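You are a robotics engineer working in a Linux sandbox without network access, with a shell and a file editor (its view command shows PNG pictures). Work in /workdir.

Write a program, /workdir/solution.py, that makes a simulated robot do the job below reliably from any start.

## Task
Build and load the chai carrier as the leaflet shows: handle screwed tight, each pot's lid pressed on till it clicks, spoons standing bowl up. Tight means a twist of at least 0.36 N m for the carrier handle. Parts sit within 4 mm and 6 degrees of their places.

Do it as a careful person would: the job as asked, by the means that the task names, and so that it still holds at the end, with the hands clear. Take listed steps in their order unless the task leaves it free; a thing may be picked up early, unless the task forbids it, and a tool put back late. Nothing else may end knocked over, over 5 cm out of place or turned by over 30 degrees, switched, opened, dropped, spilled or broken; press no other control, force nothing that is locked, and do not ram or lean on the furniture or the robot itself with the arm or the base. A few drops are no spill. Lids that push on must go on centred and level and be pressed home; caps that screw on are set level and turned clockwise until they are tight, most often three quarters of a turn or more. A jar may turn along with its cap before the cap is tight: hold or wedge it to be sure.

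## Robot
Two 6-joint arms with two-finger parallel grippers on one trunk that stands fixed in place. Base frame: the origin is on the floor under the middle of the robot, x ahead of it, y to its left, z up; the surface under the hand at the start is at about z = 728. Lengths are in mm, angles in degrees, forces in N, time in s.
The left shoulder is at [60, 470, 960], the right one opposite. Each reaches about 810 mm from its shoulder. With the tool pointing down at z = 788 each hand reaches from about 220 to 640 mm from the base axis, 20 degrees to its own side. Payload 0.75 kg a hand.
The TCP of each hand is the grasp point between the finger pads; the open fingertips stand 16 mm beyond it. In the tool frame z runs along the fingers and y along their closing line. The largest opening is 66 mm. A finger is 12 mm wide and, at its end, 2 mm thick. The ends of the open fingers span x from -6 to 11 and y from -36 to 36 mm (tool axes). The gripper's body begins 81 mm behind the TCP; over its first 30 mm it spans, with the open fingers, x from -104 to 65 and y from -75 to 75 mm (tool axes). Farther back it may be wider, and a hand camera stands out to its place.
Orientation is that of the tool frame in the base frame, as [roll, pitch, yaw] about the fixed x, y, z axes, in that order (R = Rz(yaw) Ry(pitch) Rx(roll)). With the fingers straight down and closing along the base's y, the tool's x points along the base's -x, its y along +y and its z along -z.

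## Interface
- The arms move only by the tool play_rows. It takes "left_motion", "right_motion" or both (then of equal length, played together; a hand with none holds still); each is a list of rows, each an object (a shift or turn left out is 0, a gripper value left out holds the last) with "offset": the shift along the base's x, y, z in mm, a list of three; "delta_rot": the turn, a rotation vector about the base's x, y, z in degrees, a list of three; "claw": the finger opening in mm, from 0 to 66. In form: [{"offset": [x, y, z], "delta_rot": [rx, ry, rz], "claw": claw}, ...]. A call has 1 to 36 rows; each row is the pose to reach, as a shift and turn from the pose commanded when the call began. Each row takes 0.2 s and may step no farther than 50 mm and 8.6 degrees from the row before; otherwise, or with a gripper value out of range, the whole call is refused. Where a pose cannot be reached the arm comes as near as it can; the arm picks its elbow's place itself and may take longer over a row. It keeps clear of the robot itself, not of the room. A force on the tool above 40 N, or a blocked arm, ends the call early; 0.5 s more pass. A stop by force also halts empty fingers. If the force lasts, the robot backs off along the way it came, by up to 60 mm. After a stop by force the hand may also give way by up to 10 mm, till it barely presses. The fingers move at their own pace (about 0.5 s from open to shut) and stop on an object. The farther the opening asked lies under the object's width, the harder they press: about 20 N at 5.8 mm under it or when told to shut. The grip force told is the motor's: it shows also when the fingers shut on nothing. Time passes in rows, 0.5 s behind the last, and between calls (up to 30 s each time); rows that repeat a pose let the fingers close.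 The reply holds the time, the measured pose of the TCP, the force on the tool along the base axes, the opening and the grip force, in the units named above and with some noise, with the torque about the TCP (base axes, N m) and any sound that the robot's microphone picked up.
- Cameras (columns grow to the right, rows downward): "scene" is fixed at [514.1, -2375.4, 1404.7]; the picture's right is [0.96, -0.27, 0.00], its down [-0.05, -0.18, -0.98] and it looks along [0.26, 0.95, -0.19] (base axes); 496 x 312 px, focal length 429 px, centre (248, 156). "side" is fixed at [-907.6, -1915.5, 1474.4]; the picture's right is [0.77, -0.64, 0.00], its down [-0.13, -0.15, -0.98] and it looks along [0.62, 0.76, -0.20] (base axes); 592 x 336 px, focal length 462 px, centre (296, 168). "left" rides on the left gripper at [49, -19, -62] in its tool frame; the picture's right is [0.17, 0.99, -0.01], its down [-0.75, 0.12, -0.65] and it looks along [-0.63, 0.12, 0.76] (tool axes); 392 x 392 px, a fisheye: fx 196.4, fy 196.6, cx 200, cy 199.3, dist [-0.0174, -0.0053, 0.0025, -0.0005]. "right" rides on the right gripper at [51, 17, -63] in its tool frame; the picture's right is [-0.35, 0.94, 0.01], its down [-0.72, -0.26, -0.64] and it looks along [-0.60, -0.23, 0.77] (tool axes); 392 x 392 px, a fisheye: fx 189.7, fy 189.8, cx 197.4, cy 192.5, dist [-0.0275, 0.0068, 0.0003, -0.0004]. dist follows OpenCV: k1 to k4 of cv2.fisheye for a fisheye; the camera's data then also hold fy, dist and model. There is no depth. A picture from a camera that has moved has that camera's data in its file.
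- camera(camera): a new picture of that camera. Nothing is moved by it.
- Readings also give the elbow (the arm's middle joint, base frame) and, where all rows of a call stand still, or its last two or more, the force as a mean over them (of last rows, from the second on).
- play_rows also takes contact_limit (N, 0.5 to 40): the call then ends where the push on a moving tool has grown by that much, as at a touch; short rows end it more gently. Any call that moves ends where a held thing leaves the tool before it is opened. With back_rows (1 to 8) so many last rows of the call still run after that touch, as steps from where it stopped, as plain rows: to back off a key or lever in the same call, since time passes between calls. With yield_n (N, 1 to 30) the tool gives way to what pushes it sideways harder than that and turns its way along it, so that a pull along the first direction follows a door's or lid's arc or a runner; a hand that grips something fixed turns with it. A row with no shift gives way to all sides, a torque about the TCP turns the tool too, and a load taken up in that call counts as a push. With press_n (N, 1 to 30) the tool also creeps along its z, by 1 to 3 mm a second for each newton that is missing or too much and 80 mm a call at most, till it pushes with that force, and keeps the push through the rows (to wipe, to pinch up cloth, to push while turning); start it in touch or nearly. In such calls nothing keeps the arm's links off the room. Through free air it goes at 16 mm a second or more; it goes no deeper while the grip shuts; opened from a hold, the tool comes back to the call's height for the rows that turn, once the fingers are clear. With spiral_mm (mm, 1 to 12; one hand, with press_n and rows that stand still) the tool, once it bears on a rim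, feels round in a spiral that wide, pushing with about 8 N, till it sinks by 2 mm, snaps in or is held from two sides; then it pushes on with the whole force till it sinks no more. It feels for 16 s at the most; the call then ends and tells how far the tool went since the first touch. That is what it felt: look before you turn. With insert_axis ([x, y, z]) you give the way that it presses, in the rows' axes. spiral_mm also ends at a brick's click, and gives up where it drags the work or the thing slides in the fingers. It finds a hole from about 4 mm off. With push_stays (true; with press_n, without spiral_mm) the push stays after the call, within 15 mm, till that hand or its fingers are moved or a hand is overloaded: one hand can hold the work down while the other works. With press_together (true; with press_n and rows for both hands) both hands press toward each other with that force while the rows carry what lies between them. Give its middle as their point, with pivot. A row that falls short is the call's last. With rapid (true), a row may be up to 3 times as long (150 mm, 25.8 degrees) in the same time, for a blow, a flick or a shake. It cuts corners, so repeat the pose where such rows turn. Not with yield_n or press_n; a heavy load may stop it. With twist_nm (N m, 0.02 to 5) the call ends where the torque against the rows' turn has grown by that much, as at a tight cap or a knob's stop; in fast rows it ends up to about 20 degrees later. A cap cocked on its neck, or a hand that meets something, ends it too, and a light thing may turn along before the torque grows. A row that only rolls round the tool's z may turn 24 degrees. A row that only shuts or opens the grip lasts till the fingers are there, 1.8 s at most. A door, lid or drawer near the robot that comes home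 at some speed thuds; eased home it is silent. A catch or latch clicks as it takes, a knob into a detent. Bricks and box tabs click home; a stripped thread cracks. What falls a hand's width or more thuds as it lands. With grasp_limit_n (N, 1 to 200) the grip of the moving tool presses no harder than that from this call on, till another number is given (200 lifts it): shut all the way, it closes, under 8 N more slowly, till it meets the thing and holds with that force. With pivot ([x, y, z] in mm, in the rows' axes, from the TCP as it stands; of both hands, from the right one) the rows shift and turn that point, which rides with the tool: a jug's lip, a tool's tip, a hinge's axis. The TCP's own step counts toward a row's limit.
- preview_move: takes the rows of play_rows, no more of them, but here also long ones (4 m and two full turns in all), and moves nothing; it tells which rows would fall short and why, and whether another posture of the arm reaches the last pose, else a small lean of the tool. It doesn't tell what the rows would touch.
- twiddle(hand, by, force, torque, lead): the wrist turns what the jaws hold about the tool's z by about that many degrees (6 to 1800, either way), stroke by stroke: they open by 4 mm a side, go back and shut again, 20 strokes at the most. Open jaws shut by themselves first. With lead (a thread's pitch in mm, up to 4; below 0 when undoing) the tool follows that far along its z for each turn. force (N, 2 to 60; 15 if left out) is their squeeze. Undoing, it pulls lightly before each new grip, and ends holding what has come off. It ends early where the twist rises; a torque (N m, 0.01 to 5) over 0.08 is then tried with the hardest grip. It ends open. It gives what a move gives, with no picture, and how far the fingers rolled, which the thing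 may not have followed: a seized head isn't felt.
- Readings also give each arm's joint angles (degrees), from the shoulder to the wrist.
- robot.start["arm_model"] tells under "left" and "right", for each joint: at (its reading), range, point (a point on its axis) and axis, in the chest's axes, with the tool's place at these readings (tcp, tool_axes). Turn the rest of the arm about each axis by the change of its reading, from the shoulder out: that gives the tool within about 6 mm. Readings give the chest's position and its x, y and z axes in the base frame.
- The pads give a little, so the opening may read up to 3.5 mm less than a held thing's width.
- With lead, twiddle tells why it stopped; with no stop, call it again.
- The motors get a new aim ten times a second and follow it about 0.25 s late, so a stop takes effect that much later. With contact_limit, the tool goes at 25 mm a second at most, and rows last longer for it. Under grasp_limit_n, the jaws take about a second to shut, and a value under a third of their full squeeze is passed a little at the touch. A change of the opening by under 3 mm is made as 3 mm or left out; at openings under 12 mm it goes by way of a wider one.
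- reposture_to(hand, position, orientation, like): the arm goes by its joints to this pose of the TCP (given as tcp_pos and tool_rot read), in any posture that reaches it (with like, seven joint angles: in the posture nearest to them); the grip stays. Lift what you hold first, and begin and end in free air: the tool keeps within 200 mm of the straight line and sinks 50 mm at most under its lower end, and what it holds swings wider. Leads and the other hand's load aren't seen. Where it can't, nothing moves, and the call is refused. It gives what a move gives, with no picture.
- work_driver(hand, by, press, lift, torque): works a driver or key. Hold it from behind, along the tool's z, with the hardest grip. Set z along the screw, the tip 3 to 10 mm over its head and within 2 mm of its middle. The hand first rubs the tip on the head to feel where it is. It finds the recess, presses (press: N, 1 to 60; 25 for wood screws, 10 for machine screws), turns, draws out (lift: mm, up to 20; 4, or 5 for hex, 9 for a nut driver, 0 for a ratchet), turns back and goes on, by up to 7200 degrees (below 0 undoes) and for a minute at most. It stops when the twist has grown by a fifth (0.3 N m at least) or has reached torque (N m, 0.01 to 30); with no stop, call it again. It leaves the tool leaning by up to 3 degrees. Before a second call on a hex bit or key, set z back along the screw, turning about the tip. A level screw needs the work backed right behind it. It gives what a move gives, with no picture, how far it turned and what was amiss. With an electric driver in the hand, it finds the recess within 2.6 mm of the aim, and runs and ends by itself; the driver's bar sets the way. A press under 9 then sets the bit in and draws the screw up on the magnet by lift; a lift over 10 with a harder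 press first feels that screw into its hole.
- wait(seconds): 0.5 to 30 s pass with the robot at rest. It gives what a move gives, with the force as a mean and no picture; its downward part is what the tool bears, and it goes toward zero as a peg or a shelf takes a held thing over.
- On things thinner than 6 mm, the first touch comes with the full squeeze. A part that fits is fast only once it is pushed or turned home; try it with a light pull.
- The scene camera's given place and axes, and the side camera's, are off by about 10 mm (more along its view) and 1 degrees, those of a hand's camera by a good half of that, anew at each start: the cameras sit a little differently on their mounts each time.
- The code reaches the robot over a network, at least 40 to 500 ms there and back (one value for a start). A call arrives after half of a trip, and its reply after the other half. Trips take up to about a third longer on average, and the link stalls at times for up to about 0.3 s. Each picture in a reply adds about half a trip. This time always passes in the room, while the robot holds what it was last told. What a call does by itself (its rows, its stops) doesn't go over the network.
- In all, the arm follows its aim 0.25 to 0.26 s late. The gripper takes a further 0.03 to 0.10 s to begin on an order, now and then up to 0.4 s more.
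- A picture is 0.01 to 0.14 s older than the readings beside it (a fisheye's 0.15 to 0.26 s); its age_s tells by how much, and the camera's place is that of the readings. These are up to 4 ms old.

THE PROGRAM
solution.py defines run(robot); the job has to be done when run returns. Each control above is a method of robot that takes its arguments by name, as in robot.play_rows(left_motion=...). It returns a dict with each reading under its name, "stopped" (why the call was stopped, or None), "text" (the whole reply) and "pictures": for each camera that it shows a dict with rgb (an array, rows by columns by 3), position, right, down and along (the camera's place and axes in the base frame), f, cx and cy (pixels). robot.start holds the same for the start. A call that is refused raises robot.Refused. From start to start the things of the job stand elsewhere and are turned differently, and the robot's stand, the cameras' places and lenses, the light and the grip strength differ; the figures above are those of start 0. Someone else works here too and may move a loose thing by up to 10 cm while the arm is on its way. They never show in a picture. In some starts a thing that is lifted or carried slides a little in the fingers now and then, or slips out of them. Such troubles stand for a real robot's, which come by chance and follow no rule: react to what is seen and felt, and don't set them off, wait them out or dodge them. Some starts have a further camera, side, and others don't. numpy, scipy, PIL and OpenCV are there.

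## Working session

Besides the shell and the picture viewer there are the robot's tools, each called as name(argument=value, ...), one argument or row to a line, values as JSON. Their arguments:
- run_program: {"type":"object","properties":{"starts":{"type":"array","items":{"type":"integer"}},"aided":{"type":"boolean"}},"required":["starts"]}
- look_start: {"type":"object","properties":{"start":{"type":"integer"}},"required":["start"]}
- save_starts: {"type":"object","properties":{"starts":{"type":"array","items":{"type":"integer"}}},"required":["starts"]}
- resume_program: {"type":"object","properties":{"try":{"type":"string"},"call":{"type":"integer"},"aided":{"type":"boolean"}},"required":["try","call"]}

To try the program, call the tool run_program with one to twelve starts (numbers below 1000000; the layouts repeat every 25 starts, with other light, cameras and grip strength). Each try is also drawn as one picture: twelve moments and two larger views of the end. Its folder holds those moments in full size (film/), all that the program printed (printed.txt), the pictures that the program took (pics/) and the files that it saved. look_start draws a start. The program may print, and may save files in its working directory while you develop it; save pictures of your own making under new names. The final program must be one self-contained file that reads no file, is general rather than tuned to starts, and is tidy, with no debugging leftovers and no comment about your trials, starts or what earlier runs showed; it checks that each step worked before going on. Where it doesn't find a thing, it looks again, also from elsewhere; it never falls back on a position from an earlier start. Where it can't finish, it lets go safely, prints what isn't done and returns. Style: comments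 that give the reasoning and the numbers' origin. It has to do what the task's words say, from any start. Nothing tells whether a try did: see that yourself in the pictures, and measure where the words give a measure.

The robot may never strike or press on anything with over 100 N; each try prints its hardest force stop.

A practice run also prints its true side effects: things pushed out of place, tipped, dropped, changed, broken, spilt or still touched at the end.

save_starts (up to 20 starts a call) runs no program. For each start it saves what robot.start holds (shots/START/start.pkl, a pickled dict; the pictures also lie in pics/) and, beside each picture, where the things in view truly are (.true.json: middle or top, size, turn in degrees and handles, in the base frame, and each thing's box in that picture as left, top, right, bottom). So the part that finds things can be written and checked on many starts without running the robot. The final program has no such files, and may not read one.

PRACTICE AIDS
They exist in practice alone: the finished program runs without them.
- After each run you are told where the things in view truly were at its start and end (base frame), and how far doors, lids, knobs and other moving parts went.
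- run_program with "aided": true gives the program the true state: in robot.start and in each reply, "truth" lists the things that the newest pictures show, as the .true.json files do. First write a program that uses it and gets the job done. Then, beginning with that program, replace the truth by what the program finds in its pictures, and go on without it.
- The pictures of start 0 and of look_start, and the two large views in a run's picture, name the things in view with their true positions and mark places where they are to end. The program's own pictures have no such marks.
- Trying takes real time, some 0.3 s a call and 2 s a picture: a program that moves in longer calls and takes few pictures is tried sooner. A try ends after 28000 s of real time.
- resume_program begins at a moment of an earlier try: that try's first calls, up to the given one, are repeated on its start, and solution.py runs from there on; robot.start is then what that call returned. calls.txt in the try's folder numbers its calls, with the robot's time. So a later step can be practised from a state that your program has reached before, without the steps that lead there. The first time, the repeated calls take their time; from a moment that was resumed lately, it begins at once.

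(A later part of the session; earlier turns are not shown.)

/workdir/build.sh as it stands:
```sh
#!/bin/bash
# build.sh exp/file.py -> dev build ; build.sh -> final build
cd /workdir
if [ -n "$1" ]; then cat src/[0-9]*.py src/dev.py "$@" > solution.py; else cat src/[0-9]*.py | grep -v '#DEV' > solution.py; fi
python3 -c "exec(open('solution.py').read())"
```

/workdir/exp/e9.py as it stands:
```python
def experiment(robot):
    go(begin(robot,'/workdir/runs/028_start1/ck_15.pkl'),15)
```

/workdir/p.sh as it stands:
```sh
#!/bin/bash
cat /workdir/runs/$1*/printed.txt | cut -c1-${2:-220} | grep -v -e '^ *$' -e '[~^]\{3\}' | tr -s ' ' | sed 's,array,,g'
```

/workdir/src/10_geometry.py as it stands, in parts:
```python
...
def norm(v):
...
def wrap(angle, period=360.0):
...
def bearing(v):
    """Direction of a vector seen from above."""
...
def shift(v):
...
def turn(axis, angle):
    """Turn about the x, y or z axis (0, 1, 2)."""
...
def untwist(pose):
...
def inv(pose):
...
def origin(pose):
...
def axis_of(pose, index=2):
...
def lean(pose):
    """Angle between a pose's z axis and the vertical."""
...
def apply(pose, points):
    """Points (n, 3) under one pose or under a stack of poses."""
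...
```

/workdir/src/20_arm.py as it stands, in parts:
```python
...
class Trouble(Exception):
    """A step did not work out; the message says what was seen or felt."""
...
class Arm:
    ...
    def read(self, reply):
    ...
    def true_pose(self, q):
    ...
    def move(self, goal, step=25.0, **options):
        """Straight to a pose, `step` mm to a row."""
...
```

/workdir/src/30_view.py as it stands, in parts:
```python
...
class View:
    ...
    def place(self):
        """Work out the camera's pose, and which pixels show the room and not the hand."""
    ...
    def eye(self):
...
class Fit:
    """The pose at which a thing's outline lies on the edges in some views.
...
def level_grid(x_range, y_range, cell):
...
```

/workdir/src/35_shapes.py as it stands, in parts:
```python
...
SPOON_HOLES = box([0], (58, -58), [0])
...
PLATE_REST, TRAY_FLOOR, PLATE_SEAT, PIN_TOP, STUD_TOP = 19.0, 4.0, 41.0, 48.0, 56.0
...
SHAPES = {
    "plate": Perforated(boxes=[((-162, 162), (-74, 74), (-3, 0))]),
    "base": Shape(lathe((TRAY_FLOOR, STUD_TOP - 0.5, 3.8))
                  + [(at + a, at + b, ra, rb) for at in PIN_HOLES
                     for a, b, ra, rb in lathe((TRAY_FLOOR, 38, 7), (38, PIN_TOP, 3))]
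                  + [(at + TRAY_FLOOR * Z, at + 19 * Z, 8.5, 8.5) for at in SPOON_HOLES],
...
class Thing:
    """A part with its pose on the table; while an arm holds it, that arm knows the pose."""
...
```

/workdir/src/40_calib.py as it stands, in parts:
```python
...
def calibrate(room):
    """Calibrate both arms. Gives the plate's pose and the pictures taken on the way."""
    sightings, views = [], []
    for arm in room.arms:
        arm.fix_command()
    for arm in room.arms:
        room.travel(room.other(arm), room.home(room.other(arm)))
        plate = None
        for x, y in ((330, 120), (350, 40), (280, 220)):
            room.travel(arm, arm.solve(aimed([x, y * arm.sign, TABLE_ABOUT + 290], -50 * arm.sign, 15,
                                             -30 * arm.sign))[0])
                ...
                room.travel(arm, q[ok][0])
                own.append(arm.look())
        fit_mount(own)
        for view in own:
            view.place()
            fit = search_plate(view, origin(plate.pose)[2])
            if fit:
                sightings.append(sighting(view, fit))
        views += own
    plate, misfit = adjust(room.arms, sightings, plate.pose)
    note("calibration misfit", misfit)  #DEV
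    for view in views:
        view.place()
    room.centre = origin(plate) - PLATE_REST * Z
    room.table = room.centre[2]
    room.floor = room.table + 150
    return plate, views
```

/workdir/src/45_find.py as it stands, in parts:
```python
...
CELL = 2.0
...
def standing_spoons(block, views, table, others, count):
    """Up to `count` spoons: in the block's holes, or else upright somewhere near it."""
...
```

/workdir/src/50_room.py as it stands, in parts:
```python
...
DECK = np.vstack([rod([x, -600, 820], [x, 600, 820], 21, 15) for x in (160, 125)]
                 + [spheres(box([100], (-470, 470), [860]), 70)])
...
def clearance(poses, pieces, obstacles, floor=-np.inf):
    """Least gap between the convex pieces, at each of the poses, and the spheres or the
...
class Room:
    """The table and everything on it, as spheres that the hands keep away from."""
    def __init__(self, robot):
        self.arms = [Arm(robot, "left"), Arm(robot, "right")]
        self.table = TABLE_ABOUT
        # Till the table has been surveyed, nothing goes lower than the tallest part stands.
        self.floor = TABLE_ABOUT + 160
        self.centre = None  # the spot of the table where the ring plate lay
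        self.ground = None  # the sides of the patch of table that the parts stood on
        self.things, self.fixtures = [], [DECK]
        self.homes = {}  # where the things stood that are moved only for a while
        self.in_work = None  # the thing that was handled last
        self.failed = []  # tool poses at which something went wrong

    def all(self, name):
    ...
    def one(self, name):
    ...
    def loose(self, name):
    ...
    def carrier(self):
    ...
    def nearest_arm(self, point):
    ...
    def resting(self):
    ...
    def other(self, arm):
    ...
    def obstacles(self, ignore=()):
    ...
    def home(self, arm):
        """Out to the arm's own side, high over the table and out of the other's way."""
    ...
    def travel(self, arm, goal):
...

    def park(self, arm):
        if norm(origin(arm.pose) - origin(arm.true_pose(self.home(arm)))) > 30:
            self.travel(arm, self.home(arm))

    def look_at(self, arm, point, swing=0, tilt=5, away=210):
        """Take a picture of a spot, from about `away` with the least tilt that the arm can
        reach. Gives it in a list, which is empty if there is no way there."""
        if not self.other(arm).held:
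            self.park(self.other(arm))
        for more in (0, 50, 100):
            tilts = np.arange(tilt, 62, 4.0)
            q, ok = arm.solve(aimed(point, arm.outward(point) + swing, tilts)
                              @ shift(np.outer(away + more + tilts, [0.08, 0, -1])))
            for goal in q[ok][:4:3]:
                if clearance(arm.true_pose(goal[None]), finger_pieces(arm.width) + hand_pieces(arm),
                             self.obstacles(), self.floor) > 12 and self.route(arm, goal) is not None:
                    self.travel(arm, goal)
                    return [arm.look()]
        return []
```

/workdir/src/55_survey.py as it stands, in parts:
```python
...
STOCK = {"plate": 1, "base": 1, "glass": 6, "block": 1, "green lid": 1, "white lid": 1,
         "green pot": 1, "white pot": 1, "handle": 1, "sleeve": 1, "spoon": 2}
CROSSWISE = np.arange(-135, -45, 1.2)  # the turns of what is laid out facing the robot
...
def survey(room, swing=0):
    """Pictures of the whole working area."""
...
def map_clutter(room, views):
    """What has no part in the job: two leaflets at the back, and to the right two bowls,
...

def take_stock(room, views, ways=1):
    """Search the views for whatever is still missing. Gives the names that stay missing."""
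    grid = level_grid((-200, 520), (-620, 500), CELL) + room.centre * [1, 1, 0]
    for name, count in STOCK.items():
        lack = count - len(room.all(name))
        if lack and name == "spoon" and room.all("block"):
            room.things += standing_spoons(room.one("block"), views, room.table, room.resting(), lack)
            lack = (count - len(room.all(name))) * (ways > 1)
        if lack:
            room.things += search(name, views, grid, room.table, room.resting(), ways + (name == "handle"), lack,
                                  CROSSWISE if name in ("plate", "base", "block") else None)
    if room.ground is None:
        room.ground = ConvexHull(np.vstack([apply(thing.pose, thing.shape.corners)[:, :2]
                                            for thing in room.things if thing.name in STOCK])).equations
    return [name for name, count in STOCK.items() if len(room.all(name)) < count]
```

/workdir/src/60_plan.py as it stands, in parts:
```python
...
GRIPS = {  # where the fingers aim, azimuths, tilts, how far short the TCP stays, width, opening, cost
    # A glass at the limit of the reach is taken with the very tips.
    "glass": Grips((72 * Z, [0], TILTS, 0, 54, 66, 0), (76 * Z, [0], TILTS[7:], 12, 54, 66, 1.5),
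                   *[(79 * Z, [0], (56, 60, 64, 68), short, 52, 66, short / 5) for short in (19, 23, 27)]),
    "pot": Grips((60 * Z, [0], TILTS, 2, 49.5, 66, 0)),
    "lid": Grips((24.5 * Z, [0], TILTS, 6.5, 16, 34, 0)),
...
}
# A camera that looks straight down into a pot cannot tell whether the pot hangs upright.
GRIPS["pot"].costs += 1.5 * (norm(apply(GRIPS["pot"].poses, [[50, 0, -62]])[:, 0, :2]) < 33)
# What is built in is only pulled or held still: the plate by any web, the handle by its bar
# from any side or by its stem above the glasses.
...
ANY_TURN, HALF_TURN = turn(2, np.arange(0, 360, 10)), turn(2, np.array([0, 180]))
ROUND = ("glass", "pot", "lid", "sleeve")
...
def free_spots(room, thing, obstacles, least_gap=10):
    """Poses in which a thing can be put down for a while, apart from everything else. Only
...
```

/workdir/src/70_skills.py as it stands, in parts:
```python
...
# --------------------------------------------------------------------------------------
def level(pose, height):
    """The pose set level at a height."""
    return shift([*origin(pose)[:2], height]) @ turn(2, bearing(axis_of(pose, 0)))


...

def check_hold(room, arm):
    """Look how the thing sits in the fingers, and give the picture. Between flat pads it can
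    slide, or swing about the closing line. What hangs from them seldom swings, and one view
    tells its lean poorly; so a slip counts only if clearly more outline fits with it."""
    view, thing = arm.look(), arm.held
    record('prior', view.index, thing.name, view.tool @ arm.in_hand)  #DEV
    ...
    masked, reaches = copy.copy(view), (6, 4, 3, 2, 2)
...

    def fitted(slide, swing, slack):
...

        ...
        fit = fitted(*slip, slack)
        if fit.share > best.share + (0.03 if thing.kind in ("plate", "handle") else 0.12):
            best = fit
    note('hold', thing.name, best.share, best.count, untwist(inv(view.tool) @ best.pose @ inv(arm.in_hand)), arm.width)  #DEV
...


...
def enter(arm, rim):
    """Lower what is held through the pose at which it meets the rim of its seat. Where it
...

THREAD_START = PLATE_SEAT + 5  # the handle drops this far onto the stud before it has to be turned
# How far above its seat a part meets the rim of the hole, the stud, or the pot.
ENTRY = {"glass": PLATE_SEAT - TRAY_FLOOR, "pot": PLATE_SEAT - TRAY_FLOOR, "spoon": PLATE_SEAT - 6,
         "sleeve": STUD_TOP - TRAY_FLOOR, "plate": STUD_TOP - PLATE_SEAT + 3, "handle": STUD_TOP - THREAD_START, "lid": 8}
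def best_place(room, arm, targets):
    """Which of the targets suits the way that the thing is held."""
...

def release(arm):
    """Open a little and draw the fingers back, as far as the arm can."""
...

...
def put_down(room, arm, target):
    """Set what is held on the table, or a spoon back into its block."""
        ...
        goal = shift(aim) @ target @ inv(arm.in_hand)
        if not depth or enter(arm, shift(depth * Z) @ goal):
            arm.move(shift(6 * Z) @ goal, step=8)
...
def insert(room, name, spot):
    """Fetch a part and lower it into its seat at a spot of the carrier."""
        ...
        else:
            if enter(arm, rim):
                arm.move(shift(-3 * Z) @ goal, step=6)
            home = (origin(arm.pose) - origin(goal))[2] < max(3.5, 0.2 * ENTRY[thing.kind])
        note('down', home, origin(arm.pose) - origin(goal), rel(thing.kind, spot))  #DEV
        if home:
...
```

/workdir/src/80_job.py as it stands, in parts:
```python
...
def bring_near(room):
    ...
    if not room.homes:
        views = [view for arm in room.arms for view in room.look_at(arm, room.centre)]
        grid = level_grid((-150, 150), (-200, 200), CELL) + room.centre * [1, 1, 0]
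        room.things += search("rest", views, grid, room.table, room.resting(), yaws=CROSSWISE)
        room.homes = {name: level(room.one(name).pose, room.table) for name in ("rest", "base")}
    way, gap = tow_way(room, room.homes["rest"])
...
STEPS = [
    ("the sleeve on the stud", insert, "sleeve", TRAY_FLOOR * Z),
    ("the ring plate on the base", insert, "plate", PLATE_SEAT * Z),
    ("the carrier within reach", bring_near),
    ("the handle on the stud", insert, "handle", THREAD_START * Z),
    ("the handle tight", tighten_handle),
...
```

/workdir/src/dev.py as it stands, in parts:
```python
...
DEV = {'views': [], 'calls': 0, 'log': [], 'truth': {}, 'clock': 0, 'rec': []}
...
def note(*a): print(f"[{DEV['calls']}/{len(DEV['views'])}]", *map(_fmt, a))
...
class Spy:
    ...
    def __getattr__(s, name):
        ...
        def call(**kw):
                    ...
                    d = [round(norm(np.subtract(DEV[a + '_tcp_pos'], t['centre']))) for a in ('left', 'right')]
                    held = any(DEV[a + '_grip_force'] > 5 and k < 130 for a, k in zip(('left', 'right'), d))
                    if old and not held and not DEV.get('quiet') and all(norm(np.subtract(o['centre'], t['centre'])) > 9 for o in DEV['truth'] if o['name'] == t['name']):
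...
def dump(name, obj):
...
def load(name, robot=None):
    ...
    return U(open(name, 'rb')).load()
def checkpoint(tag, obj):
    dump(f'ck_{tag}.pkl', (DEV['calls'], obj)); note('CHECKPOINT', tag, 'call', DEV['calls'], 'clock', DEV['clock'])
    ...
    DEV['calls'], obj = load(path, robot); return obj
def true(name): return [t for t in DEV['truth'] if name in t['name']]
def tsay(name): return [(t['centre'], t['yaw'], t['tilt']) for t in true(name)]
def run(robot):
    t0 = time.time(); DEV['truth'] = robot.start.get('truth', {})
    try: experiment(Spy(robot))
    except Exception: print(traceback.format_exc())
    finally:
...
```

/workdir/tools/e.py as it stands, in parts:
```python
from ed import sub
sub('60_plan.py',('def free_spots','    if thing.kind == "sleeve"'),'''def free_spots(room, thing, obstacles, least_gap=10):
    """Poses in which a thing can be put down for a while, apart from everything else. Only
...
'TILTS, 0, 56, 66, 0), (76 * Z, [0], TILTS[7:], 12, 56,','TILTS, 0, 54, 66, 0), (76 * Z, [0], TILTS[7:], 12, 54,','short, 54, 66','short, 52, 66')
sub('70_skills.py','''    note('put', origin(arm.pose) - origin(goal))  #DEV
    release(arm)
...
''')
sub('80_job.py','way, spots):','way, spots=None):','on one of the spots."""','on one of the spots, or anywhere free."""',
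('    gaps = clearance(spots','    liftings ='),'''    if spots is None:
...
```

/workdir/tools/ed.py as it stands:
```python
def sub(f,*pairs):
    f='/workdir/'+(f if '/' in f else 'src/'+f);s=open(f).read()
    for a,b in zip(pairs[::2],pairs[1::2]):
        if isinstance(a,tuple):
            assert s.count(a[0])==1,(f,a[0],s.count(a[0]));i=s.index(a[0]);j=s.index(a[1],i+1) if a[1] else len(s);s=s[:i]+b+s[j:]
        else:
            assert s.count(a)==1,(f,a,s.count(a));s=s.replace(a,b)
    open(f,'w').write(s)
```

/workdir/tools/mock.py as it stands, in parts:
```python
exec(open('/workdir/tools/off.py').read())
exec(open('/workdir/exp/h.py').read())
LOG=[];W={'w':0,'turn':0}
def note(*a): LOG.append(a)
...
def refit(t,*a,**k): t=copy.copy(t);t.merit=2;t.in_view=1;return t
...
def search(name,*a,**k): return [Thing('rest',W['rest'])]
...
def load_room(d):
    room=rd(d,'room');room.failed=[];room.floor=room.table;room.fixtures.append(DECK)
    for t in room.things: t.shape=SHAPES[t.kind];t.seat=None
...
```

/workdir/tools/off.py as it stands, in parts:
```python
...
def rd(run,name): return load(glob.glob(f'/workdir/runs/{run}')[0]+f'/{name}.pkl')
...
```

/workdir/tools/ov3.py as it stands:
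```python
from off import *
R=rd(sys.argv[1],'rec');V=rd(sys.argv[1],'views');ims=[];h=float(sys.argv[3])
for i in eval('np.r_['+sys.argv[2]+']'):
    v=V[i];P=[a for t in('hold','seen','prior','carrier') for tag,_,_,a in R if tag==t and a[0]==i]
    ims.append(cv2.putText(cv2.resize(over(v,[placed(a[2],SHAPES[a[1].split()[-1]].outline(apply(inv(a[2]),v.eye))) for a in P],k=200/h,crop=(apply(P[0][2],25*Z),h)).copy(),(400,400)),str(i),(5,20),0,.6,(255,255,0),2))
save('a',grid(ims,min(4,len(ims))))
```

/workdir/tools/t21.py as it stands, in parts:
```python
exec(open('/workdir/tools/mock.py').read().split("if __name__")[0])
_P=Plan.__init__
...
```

View /workdir/view/a.png

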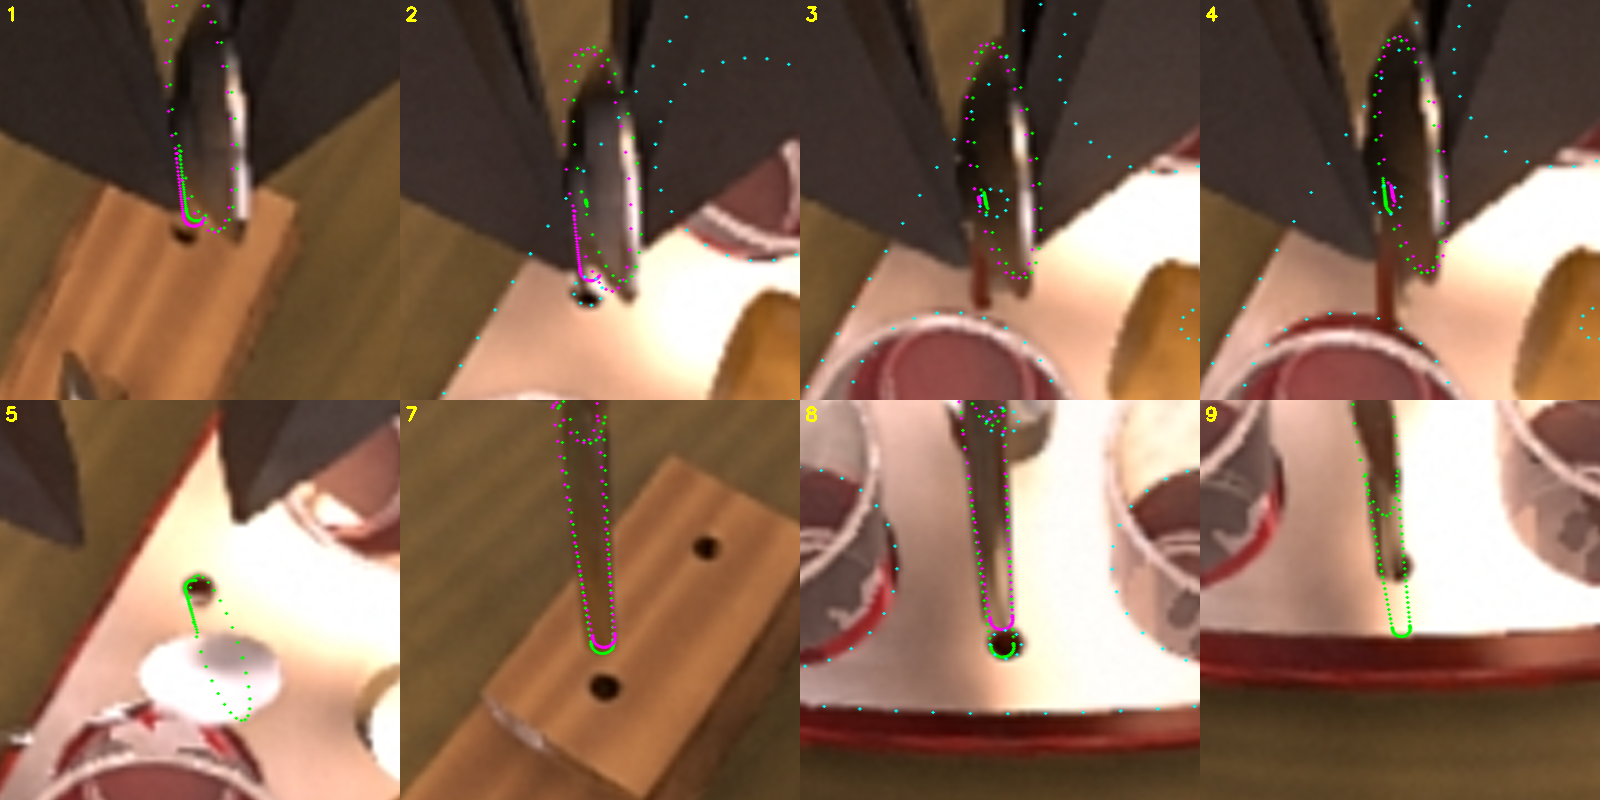

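```bash
cd /workdir && grep -h "calibration misfit" runs/01[23]*/printed.txt runs/009*/printed.txt | cut -c1-150 | head -8; python3 - <<'E'
import sys;sys.path.insert(0,'tools')
from ed import sub
sub('60_plan.py',('# A camera that looks straight','# What is built in is only'),'''# A camera that looks straight along a pot cannot tell its lean, nor see a spoon's tip.
for _kind, _aside, _cost in (("pot", 33, 1.5), ("spoon", 45, 2), ("spoon", 36, 6)):
    GRIPS[_kind].costs += _cost * (norm(apply(GRIPS[_kind].poses, [[50, 0, -62]])[:, 0, :2]) < _aside)
''')
sub('70_skills.py','''        if fit.share > best.share + (0.03 if thing.kind in ("plate", "handle") else 0.12):
''','''        margin = max(best.count, 80) * (0.03 if thing.kind in ("plate", "handle") else 0.12)
        if fit.share * fit.count > best.share * best.count + margin:
''',('THREAD_START = ','THREAD_START = '[:0]+'  # the handle drops'),'''def lower(arm, goal):
    """Go down till what is held rests, a little at a time so that nothing is forced. Gives
    how far above the goal the hand has stopped."""
    height = (origin(arm.pose) - origin(goal))[2]
    for aim in np.linspace(height, -3.5, int(abs(height) / 15) + 2)[1:]:
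        arm.move(shift(aim * Z) @ goal, step=5)
        height = (origin(arm.pose) - origin(goal))[2]
        if height > aim + 6:
            break
    return height


THREAD_START = PLATE_SEAT + 5''',
('        if not depth or enter','            release(arm)'),'''        down = (not depth or enter(arm, shift(depth * Z) @ goal)) and lower(arm, goal) < 7
        note('put', origin(arm.pose) - origin(goal))  #DEV
        if down:
''',('            if enter(arm, rim):',"        note('down'"),'''            home = enter(arm, rim) and lower(arm, goal) < max(3.5, 0.2 * ENTRY[thing.kind])
''')
sub('50_room.py','''        self.homes = {}''','''        self.wanted = dict(STOCK)  # how many of each thing there have to be
        self.homes = {}''')
sub('40_calib.py','''Gives the plate's pose and the pictures taken on the way."""
    sightings, views = [], []''','''Gives the plate's pose."""
    sightings = []''','''        views += own
''','','''    for view in views:
        view.place()
    room.centre''','''    for arm in room.arms:  # a good sighting is off by about 4 times its spread
        if sum(view.arm is arm and miss < 12 for (view, *_), miss in zip(sightings, misfit)) < 5:
            raise Trouble(f"the {arm.side} hand's pictures of the ring plate do not agree")
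    room.centre''','return plate, views','return plate')
sub('55_survey.py',('def take_stock',''),'''def whole_table(room):
    return level_grid((-200, 520), (-620, 500), CELL) + room.centre * [1, 1, 0]


def patch(spot, half):
    return level_grid((-half, half), (-half, half), CELL) + spot * [1, 1, 0]


def take_stock(room, views, grid, ways=1):
    """Search the views for whatever is missing. Gives the names that stay missing."""
    for name, count in room.wanted.items():
        lack = count - len(room.all(name))
        if lack and name == "spoon" and room.all("block"):
            room.things += standing_spoons(room.one("block"), views, room.table, room.resting(), lack)
            lack = (count - len(room.all(name))) * (ways > 1)
        if lack:
            room.things += search(name, views, grid, room.table, room.resting(), ways + (name == "handle"), lack,
                                  CROSSWISE if name in ("plate", "base", "block") else None)
    return [name for name, count in room.wanted.items() if len(room.all(name)) < count]


def prepare(room):
    """Calibrate the arms and find the things, from other sides too if some are hidden."""
    room.things, room.fixtures = [], [DECK]
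    room.things.append(Thing("plate", calibrate(room)))
    views = survey(room)
    map_clutter(room, views)
    for swing in (35, -35, None):
        missing = take_stock(room, views, whole_table(room))
        note('missing', missing, stock_errors(room))  #DEV
        if not missing or swing is None:
            break
        views += survey(room, swing)
    room.one("base")
    room.ground = ConvexHull(np.vstack([apply(thing.pose, thing.shape.corners)[:, :2]
                                        for thing in room.things if thing.name in STOCK])).equations
    room.floor = room.table


def level(pose, height):
    """The pose set level at a height."""
    return shift([*origin(pose)[:2], height]) @ turn(2, bearing(axis_of(pose, 0)))


def move_carrier(room, pose):
    room.one("base").pose = pose
    for thing in room.things:
        if thing.seat is not None:
            thing.pose = pose @ thing.seat


def locate_carrier(room, views, spot=0 * Z):
    """Measure the carrier anew, by the ring plate once that is on. Whatever calibration has
    left over is taken up so that the given spot of the carrier comes out right."""
    base, plate = room.one("base"), room.one("plate")
    part, seat = (base, np.eye(4)) if plate.seat is None else (plate, plate.seat)
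    guess = level(base.pose, room.table)
    fit = Fit(part.shape.outline, guess @ seat, views, (8, 8, 2, 0.4, 0.4, 3), (8, 6, 4, 3, 2, 2),
              [thing for thing in room.things if thing is not part], guess @ shift(spot))
    pose = fit.pose @ inv(seat) @ shift(spot)
    note('carrier', fit.share, fit.count, untwist(inv(guess @ shift(spot)) @ pose))  #DEV
    if fit.share > 0.5 and fit.count > 50:
        move_carrier(room, level(pose, origin(pose)[2]) @ shift(-spot))
        return True
    return False


def find_carrier(room):
    """Look at the carrier, and search round about if it has been moved."""
    base = room.one("base")
    views = look_round(room, base.middle, (0,))
    if views and not locate_carrier(room, views):
        name, rise = ("base", 0) if room.one("plate").seat is None else ("plate", PLATE_SEAT - PLATE_REST)
        views += look_round(room, base.middle, (-35, 35))
        for found in search(name, views, patch(base.middle, 320), room.table + rise, [], yaws=CROSSWISE):
            move_carrier(room, level(found.pose, room.table))


def look_round(room, spot, swings=(-35, 0, 35)):
    spot = np.r_[spot[:2], room.table + 20]
    return [view for swing in swings for view in room.look_at(room.nearest_arm(spot), spot, swing, 20)]


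def look_again(room, everywhere):
    """After trouble: find anew the thing that was being handled, near its last spot or else
    anywhere, standing or lying. Till then the hands keep above all that may have moved."""
    thing, views = room.in_work, []
    room.floor = room.table + 110
    try:
        find_carrier(room)
        if thing in room.things and thing.seat is None:
            views = look_round(room, thing.middle)
            lost = [thing] + (room.all("block") + room.loose("spoon")) * (thing.kind == "spoon")
            room.things = [other for other in room.things if other not in lost]
            take_stock(room, views, patch(thing.middle, 130 + thing.shape.size), 2)
        if everywhere or any(len(room.all(name)) < count for name, count in room.wanted.items()):
            views += survey(room, 25 * (-1)**len(room.failed))
            room.things = [other for other in room.things if other in room.carrier() or other.name not in room.wanted
                           or refit(other, views, room.resting()).merit > 1]
            take_stock(room, views, whole_table(room), 2)
        note('looked again', stock_errors(room))  #DEV
    finally:
        room.floor = room.table


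''')
sub('70_skills.py',('def level','def check_hold'),'')
sub('80_job.py',('        views = [view for arm in room.arms for view in room.look_at(arm, room.centre)]','        room.homes = {'),'''        room.wanted["rest"] = 1
        take_stock(room, [view for arm in room.arms for view in room.look_at(arm, room.centre)], patch(room.centre, 200))
''')
open('src/90_run.py','w').write('''def set_aside(room, arm):
    """Put what is held back where it came from, or else on any free spot."""
    thing = arm.held
    turns = ANY_TURN if thing.kind in ROUND else HALF_TURN
    spots = arm.taken_from[None]
    if thing.kind not in ("plate", "spoon"):  # these two go nowhere but on their rest or block
        spots = spots[clearance(spots, thing.shape.pieces, room.obstacles()) > 0]
        spots = np.vstack([spots, free_spots(room, thing, room.obstacles())])
    put_down(room, arm, best_place(room, arm, (spots[:, None] @ turns).reshape(-1, 4, 4)))


def clear_hands(room):
    """Let go of everything without dropping it, and take the hands away."""
    for arm in sorted(room.arms, key=lambda arm: bool(arm.held and arm.held.seat is None)):
        for _ in range(3):
            try:
                if arm.held and arm.held.seat is None:
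                    set_aside(room, arm)
                elif not room.is_parked(arm):
                    release(arm)
                room.park(arm)
                break
            except Trouble as trouble:
                print(f"While clearing the {arm.side} hand: {trouble}.")
                room.failed.append(arm.pose)


TRIES = 5


def attempt(robot, room, what, step, *args):
    """Do a step; after trouble, let go, see how things stand now, and try again."""
    for tries in range(TRIES):
        try:
            if tries and room.ground is not None:
                look_again(room, everywhere=tries > 1)
            step(room, *args)
            checkpoint(room)  #DEV
            room.failed = []
            return True
        except (Trouble, robot.Refused) as trouble:
            print(f"Trouble with {what}: {trouble}.")
            note('TROUBLE at', '>'.join(f.name for f in traceback.extract_tb(trouble.__traceback__)[1:]))  #DEV
            room.failed += [arm.pose for arm in room.arms if not room.is_parked(arm)]
            clear_hands(room)
    return False


def run(robot):
    room = Room(robot)
    steps = [("the parts found", prepare)] + STEPS
    room, steps = resume(robot, room, steps)  #DEV
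    while steps and attempt(robot, room, *steps[0]):
        steps.pop(0)
    if len(steps) > 1 and room.homes and attempt(robot, room, *steps[-1]):  # tidy up all the same
        steps.pop()
    clear_hands(room)
    print("Not done: " + "; ".join(step[0] for step in steps) + "." if steps else "The carrier is built and loaded.")
''')
sub('50_room.py',('    def park','    def look_at'),'''    def is_parked(self, arm):
        return norm(origin(arm.pose) - origin(arm.true_pose(self.home(arm)))) < 30

    def park(self, arm):
        if not self.is_parked(arm):
            self.travel(arm, self.home(arm))

''')
sub('src/dev.py',('def checkpoint','def true('),'''RESUME = None
DEV['step'] = 0
def checkpoint(room):
    dump(f'ck_{DEV["step"]}.pkl', (DEV['calls'], room)); note('CHECKPOINT', DEV['step'], 'clock', DEV['clock']); DEV['step'] += 1
    if DEV['step'] > DEV.get('last', 99): raise SystemExit
def resume(robot, room, steps):
    if not RESUME: return room, steps
    DEV['calls'], room = load(f'/workdir/runs/{RESUME[0]}/ck_{RESUME[1]}.pkl', robot); DEV['step'] = RESUME[1] + 1
    if isinstance(room, tuple): room = room[0]; room.homes = {'rest': room.rest_home, 'base': room.base_home}; room.wanted = dict(STOCK, rest=1); room.in_work = None
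    for t in room.things: t.shape = SHAPES[t.kind]
    return room, steps[DEV['step']:]
def rel(name, spot=None):
    "true pose relative to the base"
    b = true('base')
    if not b: return None
    b = b[0]; B = shift([*b['centre'][:2], b['foot_top_z'][0]]) @ turn(2, wrap(b['yaw'] + 90, 180) - 90)
    r = [(apply(inv(B), t['centre'])[:2], t['foot_top_z'][0] - b['foot_top_z'][0], t['tilt']) for t in true(name) if t['name'].endswith(name)]
    return [x for x in r if spot is None or norm(x[0] - np.array(spot)[:2]) < 30]
def stock_errors(room):
    out = []
    for t in room.things:
        T = [x for x in DEV['truth'] if x['name'].endswith(t.kind) and (t.name == t.kind or t.name.split()[0] in x['name'])]
        e = min([norm((t.middle - x['centre'])[:2]) for x in T], default=0)
        if e > 10: out.append((t.name, t.middle, round(e)))
    return out
''','def run(robot):','_run = run\ndef run(robot):','experiment(Spy(robot))\n    except Exception','_run(Spy(robot))\n    except SystemExit: pass\n    except Exception',
"DEV[a + '_grip_force'] > 5 and k < 130","DEV[a + '_grip_force'] > 5 and k < (130 + 120 * ('tow' in [f.name for f in traceback.extract_stack()]))")
open('exp/full.py','w').write('')
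open('exp/e9.py','w').write("RESUME=('028_start1',15);DEV['last']=17\n")
sub('tools/mock.py',"exec(open('/workdir/exp/h.py').read())\n","","room.failed=[];","room.failed=[];room.homes={};room.wanted=dict(STOCK);")
E
./build.sh exp/e9.py
```

```text
[45/20] calibration misfit [2.4 2.8 4.  4.3 2.2 3.  2.2 1.9 2.5 3.1 1.6 5.1 5.3 1.  2.7 2.1 3.1 3.3 2.4 4.1]
[45/20] calibration misfit [ 8.   1.4  1.4  1.4  0.9  0.7  0.7  1.1  1.9  4.6  2.2  1.4  2.4  0.9  3.5 10.1  2.9  2.8  1.7  3.8]
[45/20] calibration misfit [4.9 2.8 3.6 1.6 3.7 1.3 2.8 2.2 4.1 7.9 1.6 2.1 2.8 1.8 1.7 1.4 2.4 1.7 2.9 1.6]
[46/20] calibration misfit [1.3 2.4 3.1 2.  1.3 1.2 2.4 2.4 2.6 1.5 1.8 0.9 1.4 1.8 1.7 1.5 1.  1.4 0.7 2.2]
[45/20] calibration misfit [4.  3.9 4.3 2.3 4.7 3.7 4.  4.1 3.2 5.2 3.4 1.2 2.5 1.1 1.5 1.  1.9 2.6 1.3 4. ]
[45/20] calibration misfit [3.2 2.3 4.4 1.7 3.4 1.9 2.5 1.3 2.8 5.8 4.1 2.5 3.3 1.8 1.8 2.2 3.2 2.2 1.9 4.2]
[46/20] calibration misfit [2.7 2.2 4.2 2.9 2.  2.4 2.9 1.9 3.3 3.8 2.7 2.1 2.5 2.5 2.3 2.4 4.  3.2 2.8 5.1]
[46/20] calibration misfit [3.8 3.9 2.9 2.4 2.8 1.9 3.1 1.9 5.4 4.1 3.3 2.5 2.2 2.4 2.  2.9 2.9 3.  3.1 2.8]
```

resume_program(
  try="028_start1",
  call=651,
  aided=true,
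)

```text
start 1: the program ran to its end; ended at 990 s after 0 calls; force stops 0; side effects: none; picture: runs/031_start1/film.png
truly, at the start (base frame, mm): carrier base middle [566.0, -40.0, 757.0], turned -84.0 degrees; spacer sleeve middle [516.0, -291.0, 746.0], turned -34.0 degrees; ring plate middle [379.0, -43.0, 746.0], turned 92.0 degrees; cutting glass middle [344.0, 206.0, 771.0], turned -131.0 degrees; cutting glass middle [715.0, -369.0, 771.0], turned -26.0 degrees; cutting glass middle [532.0, 194.0, 771.0], turned 2.0 degrees; cutting glass middle [480.0, 296.0, 771.0], turned -136.0 degrees; cutting glass middle [419.0, -254.0, 771.0], turned -137.0 degrees; cutting glass middle [610.0, 317.0, 771.0], turned 9.0 degrees; white sugar pot middle [645.0, 257.0, 764.0], turned -180.0 degrees; green fennel pot middle [300.0, 313.0, 764.0], turned -36.0 degrees; stirring spoon middle [345.0, -321.0, 795.0], turned -37.0 degrees; stirring spoon middle [352.0, -362.0, 795.0], turned -47.0 degrees; carrier handle middle [347.0, -403.0, 740.0], turned 73.0 degrees; white pot lid middle [477.0, -378.0, 742.0], turned -88.0 degrees; green pot lid middle [654.0, -319.0, 742.0], turned 172.0 degrees
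truly, at the end (base frame, mm): carrier base middle [380.0, -29.0, 757.0], turned -89.0 degrees; ring plate middle [380.0, -29.0, 769.0], turned 91.0 degrees; cutting glass middle [339.0, 21.0, 776.0], turned 60.0 degrees; cutting glass middle [422.0, -77.0, 776.0], turned 84.0 degrees; cutting glass middle [419.0, 21.0, 776.0], turned -137.0 degrees; cutting glass middle [417.0, 99.0, 776.0], turned -164.0 degrees; cutting glass middle [341.0, -78.0, 776.0], turned 64.0 degrees; cutting glass middle [338.0, 97.0, 776.0], turned -11.0 degrees; white sugar pot middle [424.0, -157.0, 769.0], turned 118.0 degrees; green fennel pot middle [343.0, -160.0, 769.0], turned 15.0 degrees; stirring spoon middle [345.0, -319.0, 795.0], turned -37.0 degrees; stirring spoon middle [352.0, -361.0, 795.0], turned -47.0 degrees; carrier handle middle [380.0, -29.0, 841.0], turned -168.0 degrees; white pot lid middle [424.0, -157.0, 808.0], turned -51.0 degrees; green pot lid middle [343.0, -160.0, 808.0], turned -97.0 degrees; spoon block middle [343.0, -312.0, 747.0], turned -81.0 degrees
```

```bash
cd /workdir && ./p.sh 031 170 | grep -v -e '] at ' -e '] width' -e '] carrier' | head -70
```

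```text
Traceback (most recent call last):
 File "solution.py", line 2121, in run
 try: _run(Spy(robot))
 File "solution.py", line 2033, in run
 room = Room(robot)
 File "solution.py", line 1104, in __init__
 self.arms = [Arm(robot, "left"), Arm(robot, "right")]
 File "solution.py", line 190, in __init__
 self.told_mount = inv(self.reading) @ told_pose(start["pictures"][side])
KeyError: 'left'
real 0 cpu 0
```

```bash
cd /workdir && python3 - <<'E'
import sys;sys.path.insert(0,'tools')
from ed import sub
sub('src/dev.py',"    try: _run(Spy","    if RESUME: Room.__init__ = lambda *a: None\n    try: _run(Spy")
E
./build.sh exp/e9.py
```

```text
(no output)
```

resume_program(
  try="028_start1",
  call=651,
  aided=true,
)

```text
start 1: the program ran to its end; ended at 1782 s after 514 calls; force stops 0; side effects: none; picture: runs/032_start1/film.png
truly, at the start (base frame, mm): carrier base middle [566.0, -40.0, 757.0], turned -84.0 degrees; spacer sleeve middle [516.0, -291.0, 746.0], turned -34.0 degrees; ring plate middle [379.0, -43.0, 746.0], turned 92.0 degrees; cutting glass middle [344.0, 206.0, 771.0], turned -131.0 degrees; cutting glass middle [715.0, -369.0, 771.0], turned -26.0 degrees; cutting glass middle [532.0, 194.0, 771.0], turned 2.0 degrees; cutting glass middle [480.0, 296.0, 771.0], turned -136.0 degrees; cutting glass middle [419.0, -254.0, 771.0], turned -137.0 degrees; cutting glass middle [610.0, 317.0, 771.0], turned 9.0 degrees; white sugar pot middle [645.0, 257.0, 764.0], turned -180.0 degrees; green fennel pot middle [300.0, 313.0, 764.0], turned -36.0 degrees; stirring spoon middle [345.0, -321.0, 795.0], turned -37.0 degrees; stirring spoon middle [352.0, -362.0, 795.0], turned -47.0 degrees; carrier handle middle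 [347.0, -403.0, 740.0], turned 73.0 degrees; white pot lid middle [477.0, -378.0, 742.0], turned -88.0 degrees; green pot lid middle [654.0, -319.0, 742.0], turned 172.0 degrees
truly, at the end (base frame, mm): carrier base middle [557.0, -31.0, 757.0], turned -84.0 degrees; ring plate middle [557.0, -32.0, 769.0], turned 96.0 degrees; cutting glass middle [512.0, 15.0, 776.0], turned 65.0 degrees; cutting glass middle [592.0, 22.0, 776.0], turned -132.0 degrees; cutting glass middle [583.0, 100.0, 776.0], turned -160.0 degrees; cutting glass middle [522.0, -84.0, 776.0], turned 69.0 degrees; cutting glass middle [505.0, 91.0, 776.0], turned -6.0 degrees; white sugar pot middle [611.0, -156.0, 769.0], turned 122.0 degrees; green fennel pot middle [531.0, -165.0, 769.0], turned 19.0 degrees; stirring spoon middle [379.0, -237.0, 732.0], turned 57.0 degrees; stirring spoon middle [293.0, -434.0, 732.0], turned -14.0 degrees; carrier handle middle [557.0, -31.0, 841.0], turned -157.0 degrees; white pot lid middle [611.0, -156.0, 808.0], turned -47.0 degrees; green pot lid middle [531.0, -165.0, 808.0], turned -93.0 degrees; spoon block middle [348.0, -308.0, 747.0], turned -78.0 degrees; blue tiffin tin middle [459.0, -530.0, 753.0], turned -28.0 degrees
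```

```bash
cd /workdir && ./p.sh 032 170 | grep -v -e '] at ' -e '] width' -e '] carrier' | head -70
```

```text
[651/0] PLAN spoon right True 1.73 13.27 14.0 [ 0.7 0. 109.4] [435.9 -32.1 734.2]
[654/1] seen spoon 1.43 [ 0.7 0.3 -0. -0.5 0.8 -1.7]
[660/2] hold spoon 0.75 91 [-0. 1.1 0. 1.2 -0.9 -0. ] 4.3
[663/3] hold spoon 0.81 73 [-0. 0.5 -0. 0.6 0.2 0. ] 4.3
[668/3] over [1.1 1.3 6.1]
[669/3] enter 1.0 [ 1.3 -1. -0.7] [-11. -13.6 9.4]
[670/3] enter 1.8 [ 1.2 -1.4 -0.6] [19.7 17.2 5.4]
[671/3] enter 2.6 [ 0.5 -1.8 -0.9] [-12.8 -13.8 6.9]
[672/3] enter 3.5 [ 0.5 -1.6 -1.2] [-15.5 -17.7 4.9]
[673/3] enter 4.5 [ 1. -2. -1.2] [16. 13.9 5.5]
[674/3] enter None [ 1.1 -1.4 -1.8] [19.4 19.1 3.6]
[674/3] down False [ 1.1 -1.4 33.2] [(([ 3., 60.]), 41.0, 3)]
[677/4] hold spoon 0.67 82 [-0. 0.3 0. 0.7 0.8 0. ] 4.3
[681/4] over [-0. -0.6 4.1]
[682/4] enter 1.0 [ 0. -1.1 -3. ] [12.1 7.3 13.6]
[683/4] enter 1.8 [-0.4 -2.2 -3. ] [12.8 11.1 3.6]
[684/4] enter 2.6 [ 0.4 -0.9 -3.3] [-17.5 -16.3 4.3]
[685/4] enter 3.5 [ 0.4 -1.1 -3.4] [-16.3 -19.1 4.3]
[686/4] enter 4.5 [ 0.2 -1.2 -3.7] [20.1 18.3 5.3]
[687/4] enter None [ 0. -2.5 -4.1] [17.6 19.2 4. ]
[688/4] down False [ 1. -1. 30.5] [(([ 2.1, 61. ]), 41.0, 5)]
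[691/5] hold spoon 0.66 82 [-0. -0.1 -0. 0.1 0.2 0. ] 4.3
[696/5] over [1.1 1.7 5. ]
[697/5] enter 1.0 [ 1.2 1.5 -5.2] [17.1 16.4 12.2]
[698/5] down False [ 2.1 2.8 29.5] [(([ 0.1, 64. ]), 40.0, 6)]
[701/6] hold spoon 0.64 88 [ 0. -0.3 0.1 -0.7 2.3 -0. ] 4.3
[706/6] over [ 0. -0.1 4.7]
[707/6] enter 1.0 [ 0. -0.4 -4.6] [-2.2 -3.9 4.2]
[708/6] down False [ 2.2 0.9 30.3] [(([ 1., 59.]), 41.0, 4)]
[711/7] hold spoon 0.66 92 [ 0. -0.2 0. 0.3 -0.2 0. ] 4.3
[716/7] over [-1.3 -0.5 6.7]
[717/7] enter 1.0 [ 1.2 -0.9 -4.7] [11.7 9.1 9.4]
[718/7] down False [ 2. -0.3 30.3] [(([ 0.1, 62. ]), 40.0, 5)]
[721/8] hold spoon 0.7 92 [ 0. -0.7 0. -1. 0.5 0. ] 4.1
[726/8] over [ 0.1 -0.8 1.8]
[727/8] enter 1.0 [-0.6 -0.1 -5.4] [11.4 11.7 12. ]
[728/8] down False [-0. 3. 29.1] [(([ 2., 59.]), 40.0, 7)]
Trouble with the far spoon in its hole: the spoon does not go into its place.
[729/8] TROUBLE at insert
[732/9] hold spoon 0.83 75 [0. 0.6 0. 1.6 4.7 0.1] 4.1
[734/9] over [-0.2 0.1 2.8]
[735/9] enter 1.0 [ 1.1 0.1 -4.1] [-0.3 -0.2 14.6]
[736/9] put [ 5.9 2.4 25.1]
[739/10] hold spoon 0.74 95 [ 0. 0.1 0.1 -0.4 -0.7 0. ] 4.1
[741/10] over [-0.3 -0.4 2.6]
[742/10] enter 1.0 [ 1.4 1.2 -4. ] [ 2.3 -0.3 11.9]
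[743/10] put [ 6.2 4.9 24.9]
[746/11] hold spoon 0.74 95 [-0. 0.1 -0. 0.2 -0.1 0. ] 4.1
[751/11] over [-0.3 0. 3.8]
[752/11] enter 1.0 [-0.6 0.7 -4. ] [ 3.9 0.6 11.9]
[753/11] put [ 4.4 3.7 25. ]
[756/12] hold spoon 0.72 86 [-0. -0.1 -0. -0.2 -0.6 0. ] 4.1
[760/12] over [ 0.4 -0.2 5. ]
[761/12] enter 1.0 [ 2.1 0.4 -4.1] [ 5.8 0.2 15.4]
[762/12] put [ 6.2 4.5 24.7]
[765/13] hold spoon 0.75 62 [0.1 0.2 0.1 0.2 2.9 0. ] 4.1
[770/13] over [-0.6 0.7 5. ]
[771/13] enter 1.0 [ 2.2 0.9 -4.2] [ 5.5 0.7 16. ]
[772/13] put [ 7.2 3.5 24.9]
[775/14] hold spoon 0.71 94 [ 0. -0.2 0. -0.1 -3. 0. ] 4.1
[780/14] over [ 1.7 -0.6 5.7]
[781/14] enter 1.0 [ 1.3 -0.4 -4.2] [ 2.6 0.2 10.1]
[782/14] put [ 6.3 4. 24.8]
While clearing the right hand: something is in the way of the spoon.
[786/15] hold spoon 0.74 94 [ 0. -0.1 0. 0.1 0.6 -0. ] 4.1
[788/15] over [-0.2 -0.4 2.9]
[789/15] enter 1.0 [ 2.1 0.9 -4.2] [ 0.8 0. 12.9]
[790/15] put [ 5.5 0.6 21.1]
[793/16] hold spoon 0.48 94 [-0. -1.6 0. -0.9 0.1 0. ] 3.0
[798/16] over [0.1 1.8 4.1]
```

```bash
cd /workdir/tools && python3 ov3.py '032*' 1:9 22; python3 - <<'E'
from off import *
L=rd('032*','log');R=rd('032*','rec');V=rd('032*','views')
for c,name,kw,r in L:
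    if 655<=c<=683 and 'right_tcp_pos' in r:
        t=min([t for t in r['truth'] if 'stirring' in t['name']],key=lambda t:norm(np.subtract(t['centre'],r['right_tcp_pos'])));b=[t for t in r['truth'] if 'ring plate' in t['name']]
        print(c,t['centre'],t['tilt'],t['yaw'],t['foot_top_z'][0],*[x['centre'][:2] for x in b],r['right_tcp_pos'],r['right_tool_rot'])
for tag,_,_,a in R:
    if tag in('hold','seen') and a[0]<4: print(a[0],apply(a[2],[0*Z,60*Z]).ravel(),lean(a[2]),bearing(axis_of(a[2])),bearing(axis_of(a[2],0)))
    if tag=='carrier' and a[0]<4: print('  hole',apply(a[2],SPOON_HOLES).ravel())
E
```

```text
655 [352.0, -361.0, 795.0] 2 -47.0 734.0 [380.0, -29.0] [360.0, -362.8, 878.9] [179.2, 13.8, -50.8]
656 [352.0, -361.0, 795.0] 2 -47.0 734.0 [380.0, -29.0] [359.1, -363.3, 877.2] [179.3, 13.6, -50.5]
657 [352.0, -361.0, 795.0] 2 -47.0 734.0 [380.0, -29.0] [352.3, -359.8, 842.4] [179.1, 13.5, -50.7]
658 [351.0, -361.0, 795.0] 1 -52.0 734.0 [380.0, -29.0] [352.2, -359.7, 842.3] [179.1, 13.5, -50.8]
659 [352.0, -362.0, 853.0] 1 -51.0 793.0 [380.0, -29.0] [352.6, -358.9, 901.2] [179.6, 13.4, -50.5]
661 [435.0, -60.0, 906.0] 2 -58.0 846.0 [380.0, -29.0] [435.0, -56.7, 955.1] [180.0, 13.8, -56.9]
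662 [442.0, -30.0, 853.0] 2 -59.0 792.0 [380.0, -29.0] [441.8, -27.0, 901.2] [-179.7, 14.4, -57.4]
664 [439.0, -31.0, 834.0] 1 -59.0 774.0 [380.0, -29.0] [439.8, -27.8, 882.4] [179.5, 14.4, -57.4]
665 [438.0, -30.0, 832.0] 1 -58.0 772.0 [380.0, -29.0] [439.0, -26.5, 881.0] [179.1, 14.3, -57.3]
666 [438.0, -30.0, 832.0] 2 -58.0 772.0 [380.0, -29.0] [439.1, -26.4, 881.0] [179.0, 14.3, -57.2]
667 [440.0, -26.0, 837.0] 1 -59.0 776.0 [380.0, -29.0] [440.7, -22.9, 885.5] [180.0, 14.7, -57.5]
668 [439.0, -26.0, 837.0] 1 -59.0 776.0 [380.0, -29.0] [440.3, -23.3, 885.5] [179.9, 14.8, -57.5]
669 [439.0, -29.0, 830.0] 1 -58.0 770.0 [380.0, -29.0] [440.6, -25.6, 878.7] [179.9, 14.7, -57.2]
670 [439.0, -29.0, 830.0] 1 -58.0 770.0 [380.0, -29.0] [440.5, -25.9, 878.7] [179.2, 14.1, -57.5]
671 [438.0, -29.0, 830.0] 1 -58.0 770.0 [380.0, -29.0] [439.8, -26.4, 878.5] [179.5, 14.6, -57.7]
672 [438.0, -29.0, 830.0] 1 -58.0 770.0 [380.0, -29.0] [439.8, -26.2, 878.2] [179.2, 14.7, -57.5]
673 [439.0, -30.0, 830.0] 1 -58.0 770.0 [380.0, -29.0] [440.3, -26.5, 878.1] [179.0, 14.2, -57.7]
674 [440.0, -30.0, 830.0] 3 -58.0 770.0 [380.0, -29.0] [440.4, -26.0, 877.6] [179.0, 14.5, -57.9]
675 [439.0, -27.0, 852.0] 3 -58.0 791.0 [380.0, -29.0] [438.8, -24.0, 899.0] [-180.0, 14.7, -57.1]
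676 [438.0, -28.0, 854.0] 3 -58.0 793.0 [380.0, -29.0] [438.0, -24.6, 900.7] [179.3, 14.6, -57.3]
678 [440.0, -29.0, 834.0] 3 -58.0 773.0 [380.0, -29.0] [440.7, -24.7, 880.9] [178.5, 15.1, -57.8]
679 [439.0, -29.0, 836.0] 2 -58.0 775.0 [380.0, -29.0] [440.6, -25.3, 883.4] [178.4, 15.3, -57.3]
680 [439.0, -28.0, 838.0] 2 -58.0 777.0 [380.0, -29.0] [440.2, -24.5, 885.0] [178.8, 15.4, -57.2]
681 [439.0, -28.0, 837.0] 2 -58.0 777.0 [380.0, -29.0] [439.7, -24.6, 884.5] [178.6, 15.4, -57.7]
682 [438.0, -29.0, 830.0] 3 -58.0 770.0 [380.0, -29.0] [439.8, -25.2, 877.4] [178.8, 15.5, -57.3]
683 [439.0, -30.0, 830.0] 3 -58.0 770.0 [380.0, -29.0] [439.3, -26.3, 877.3] [178.8, 14.9, -57.3]
0 [ 346.73 -367.51  732.81  348.31 -365.35  792.75] 2.561470594519018 53.69831754965597 128.59600043564367
1 [ 347.32 -366.41  791.71  347.96 -365.72  851.7 ] 0.898113895407733 47.020281550261345 128.23081858573946
2 [440.22 -33.64 790.51 439.24 -33.96 850.5 ] 0.9875222977028358 -161.6205636896687 120.55695046357255
  hole [319.84 -33.24 768.39 435.83 -31.47 768.39]
3 [436.5  -32.44 790.1  435.5  -32.07 850.09] 1.0192871863016502 159.7211329067289 120.68809837946978
  hole [320.05 -32.86 769.33 436.04 -31.11 769.33]
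```

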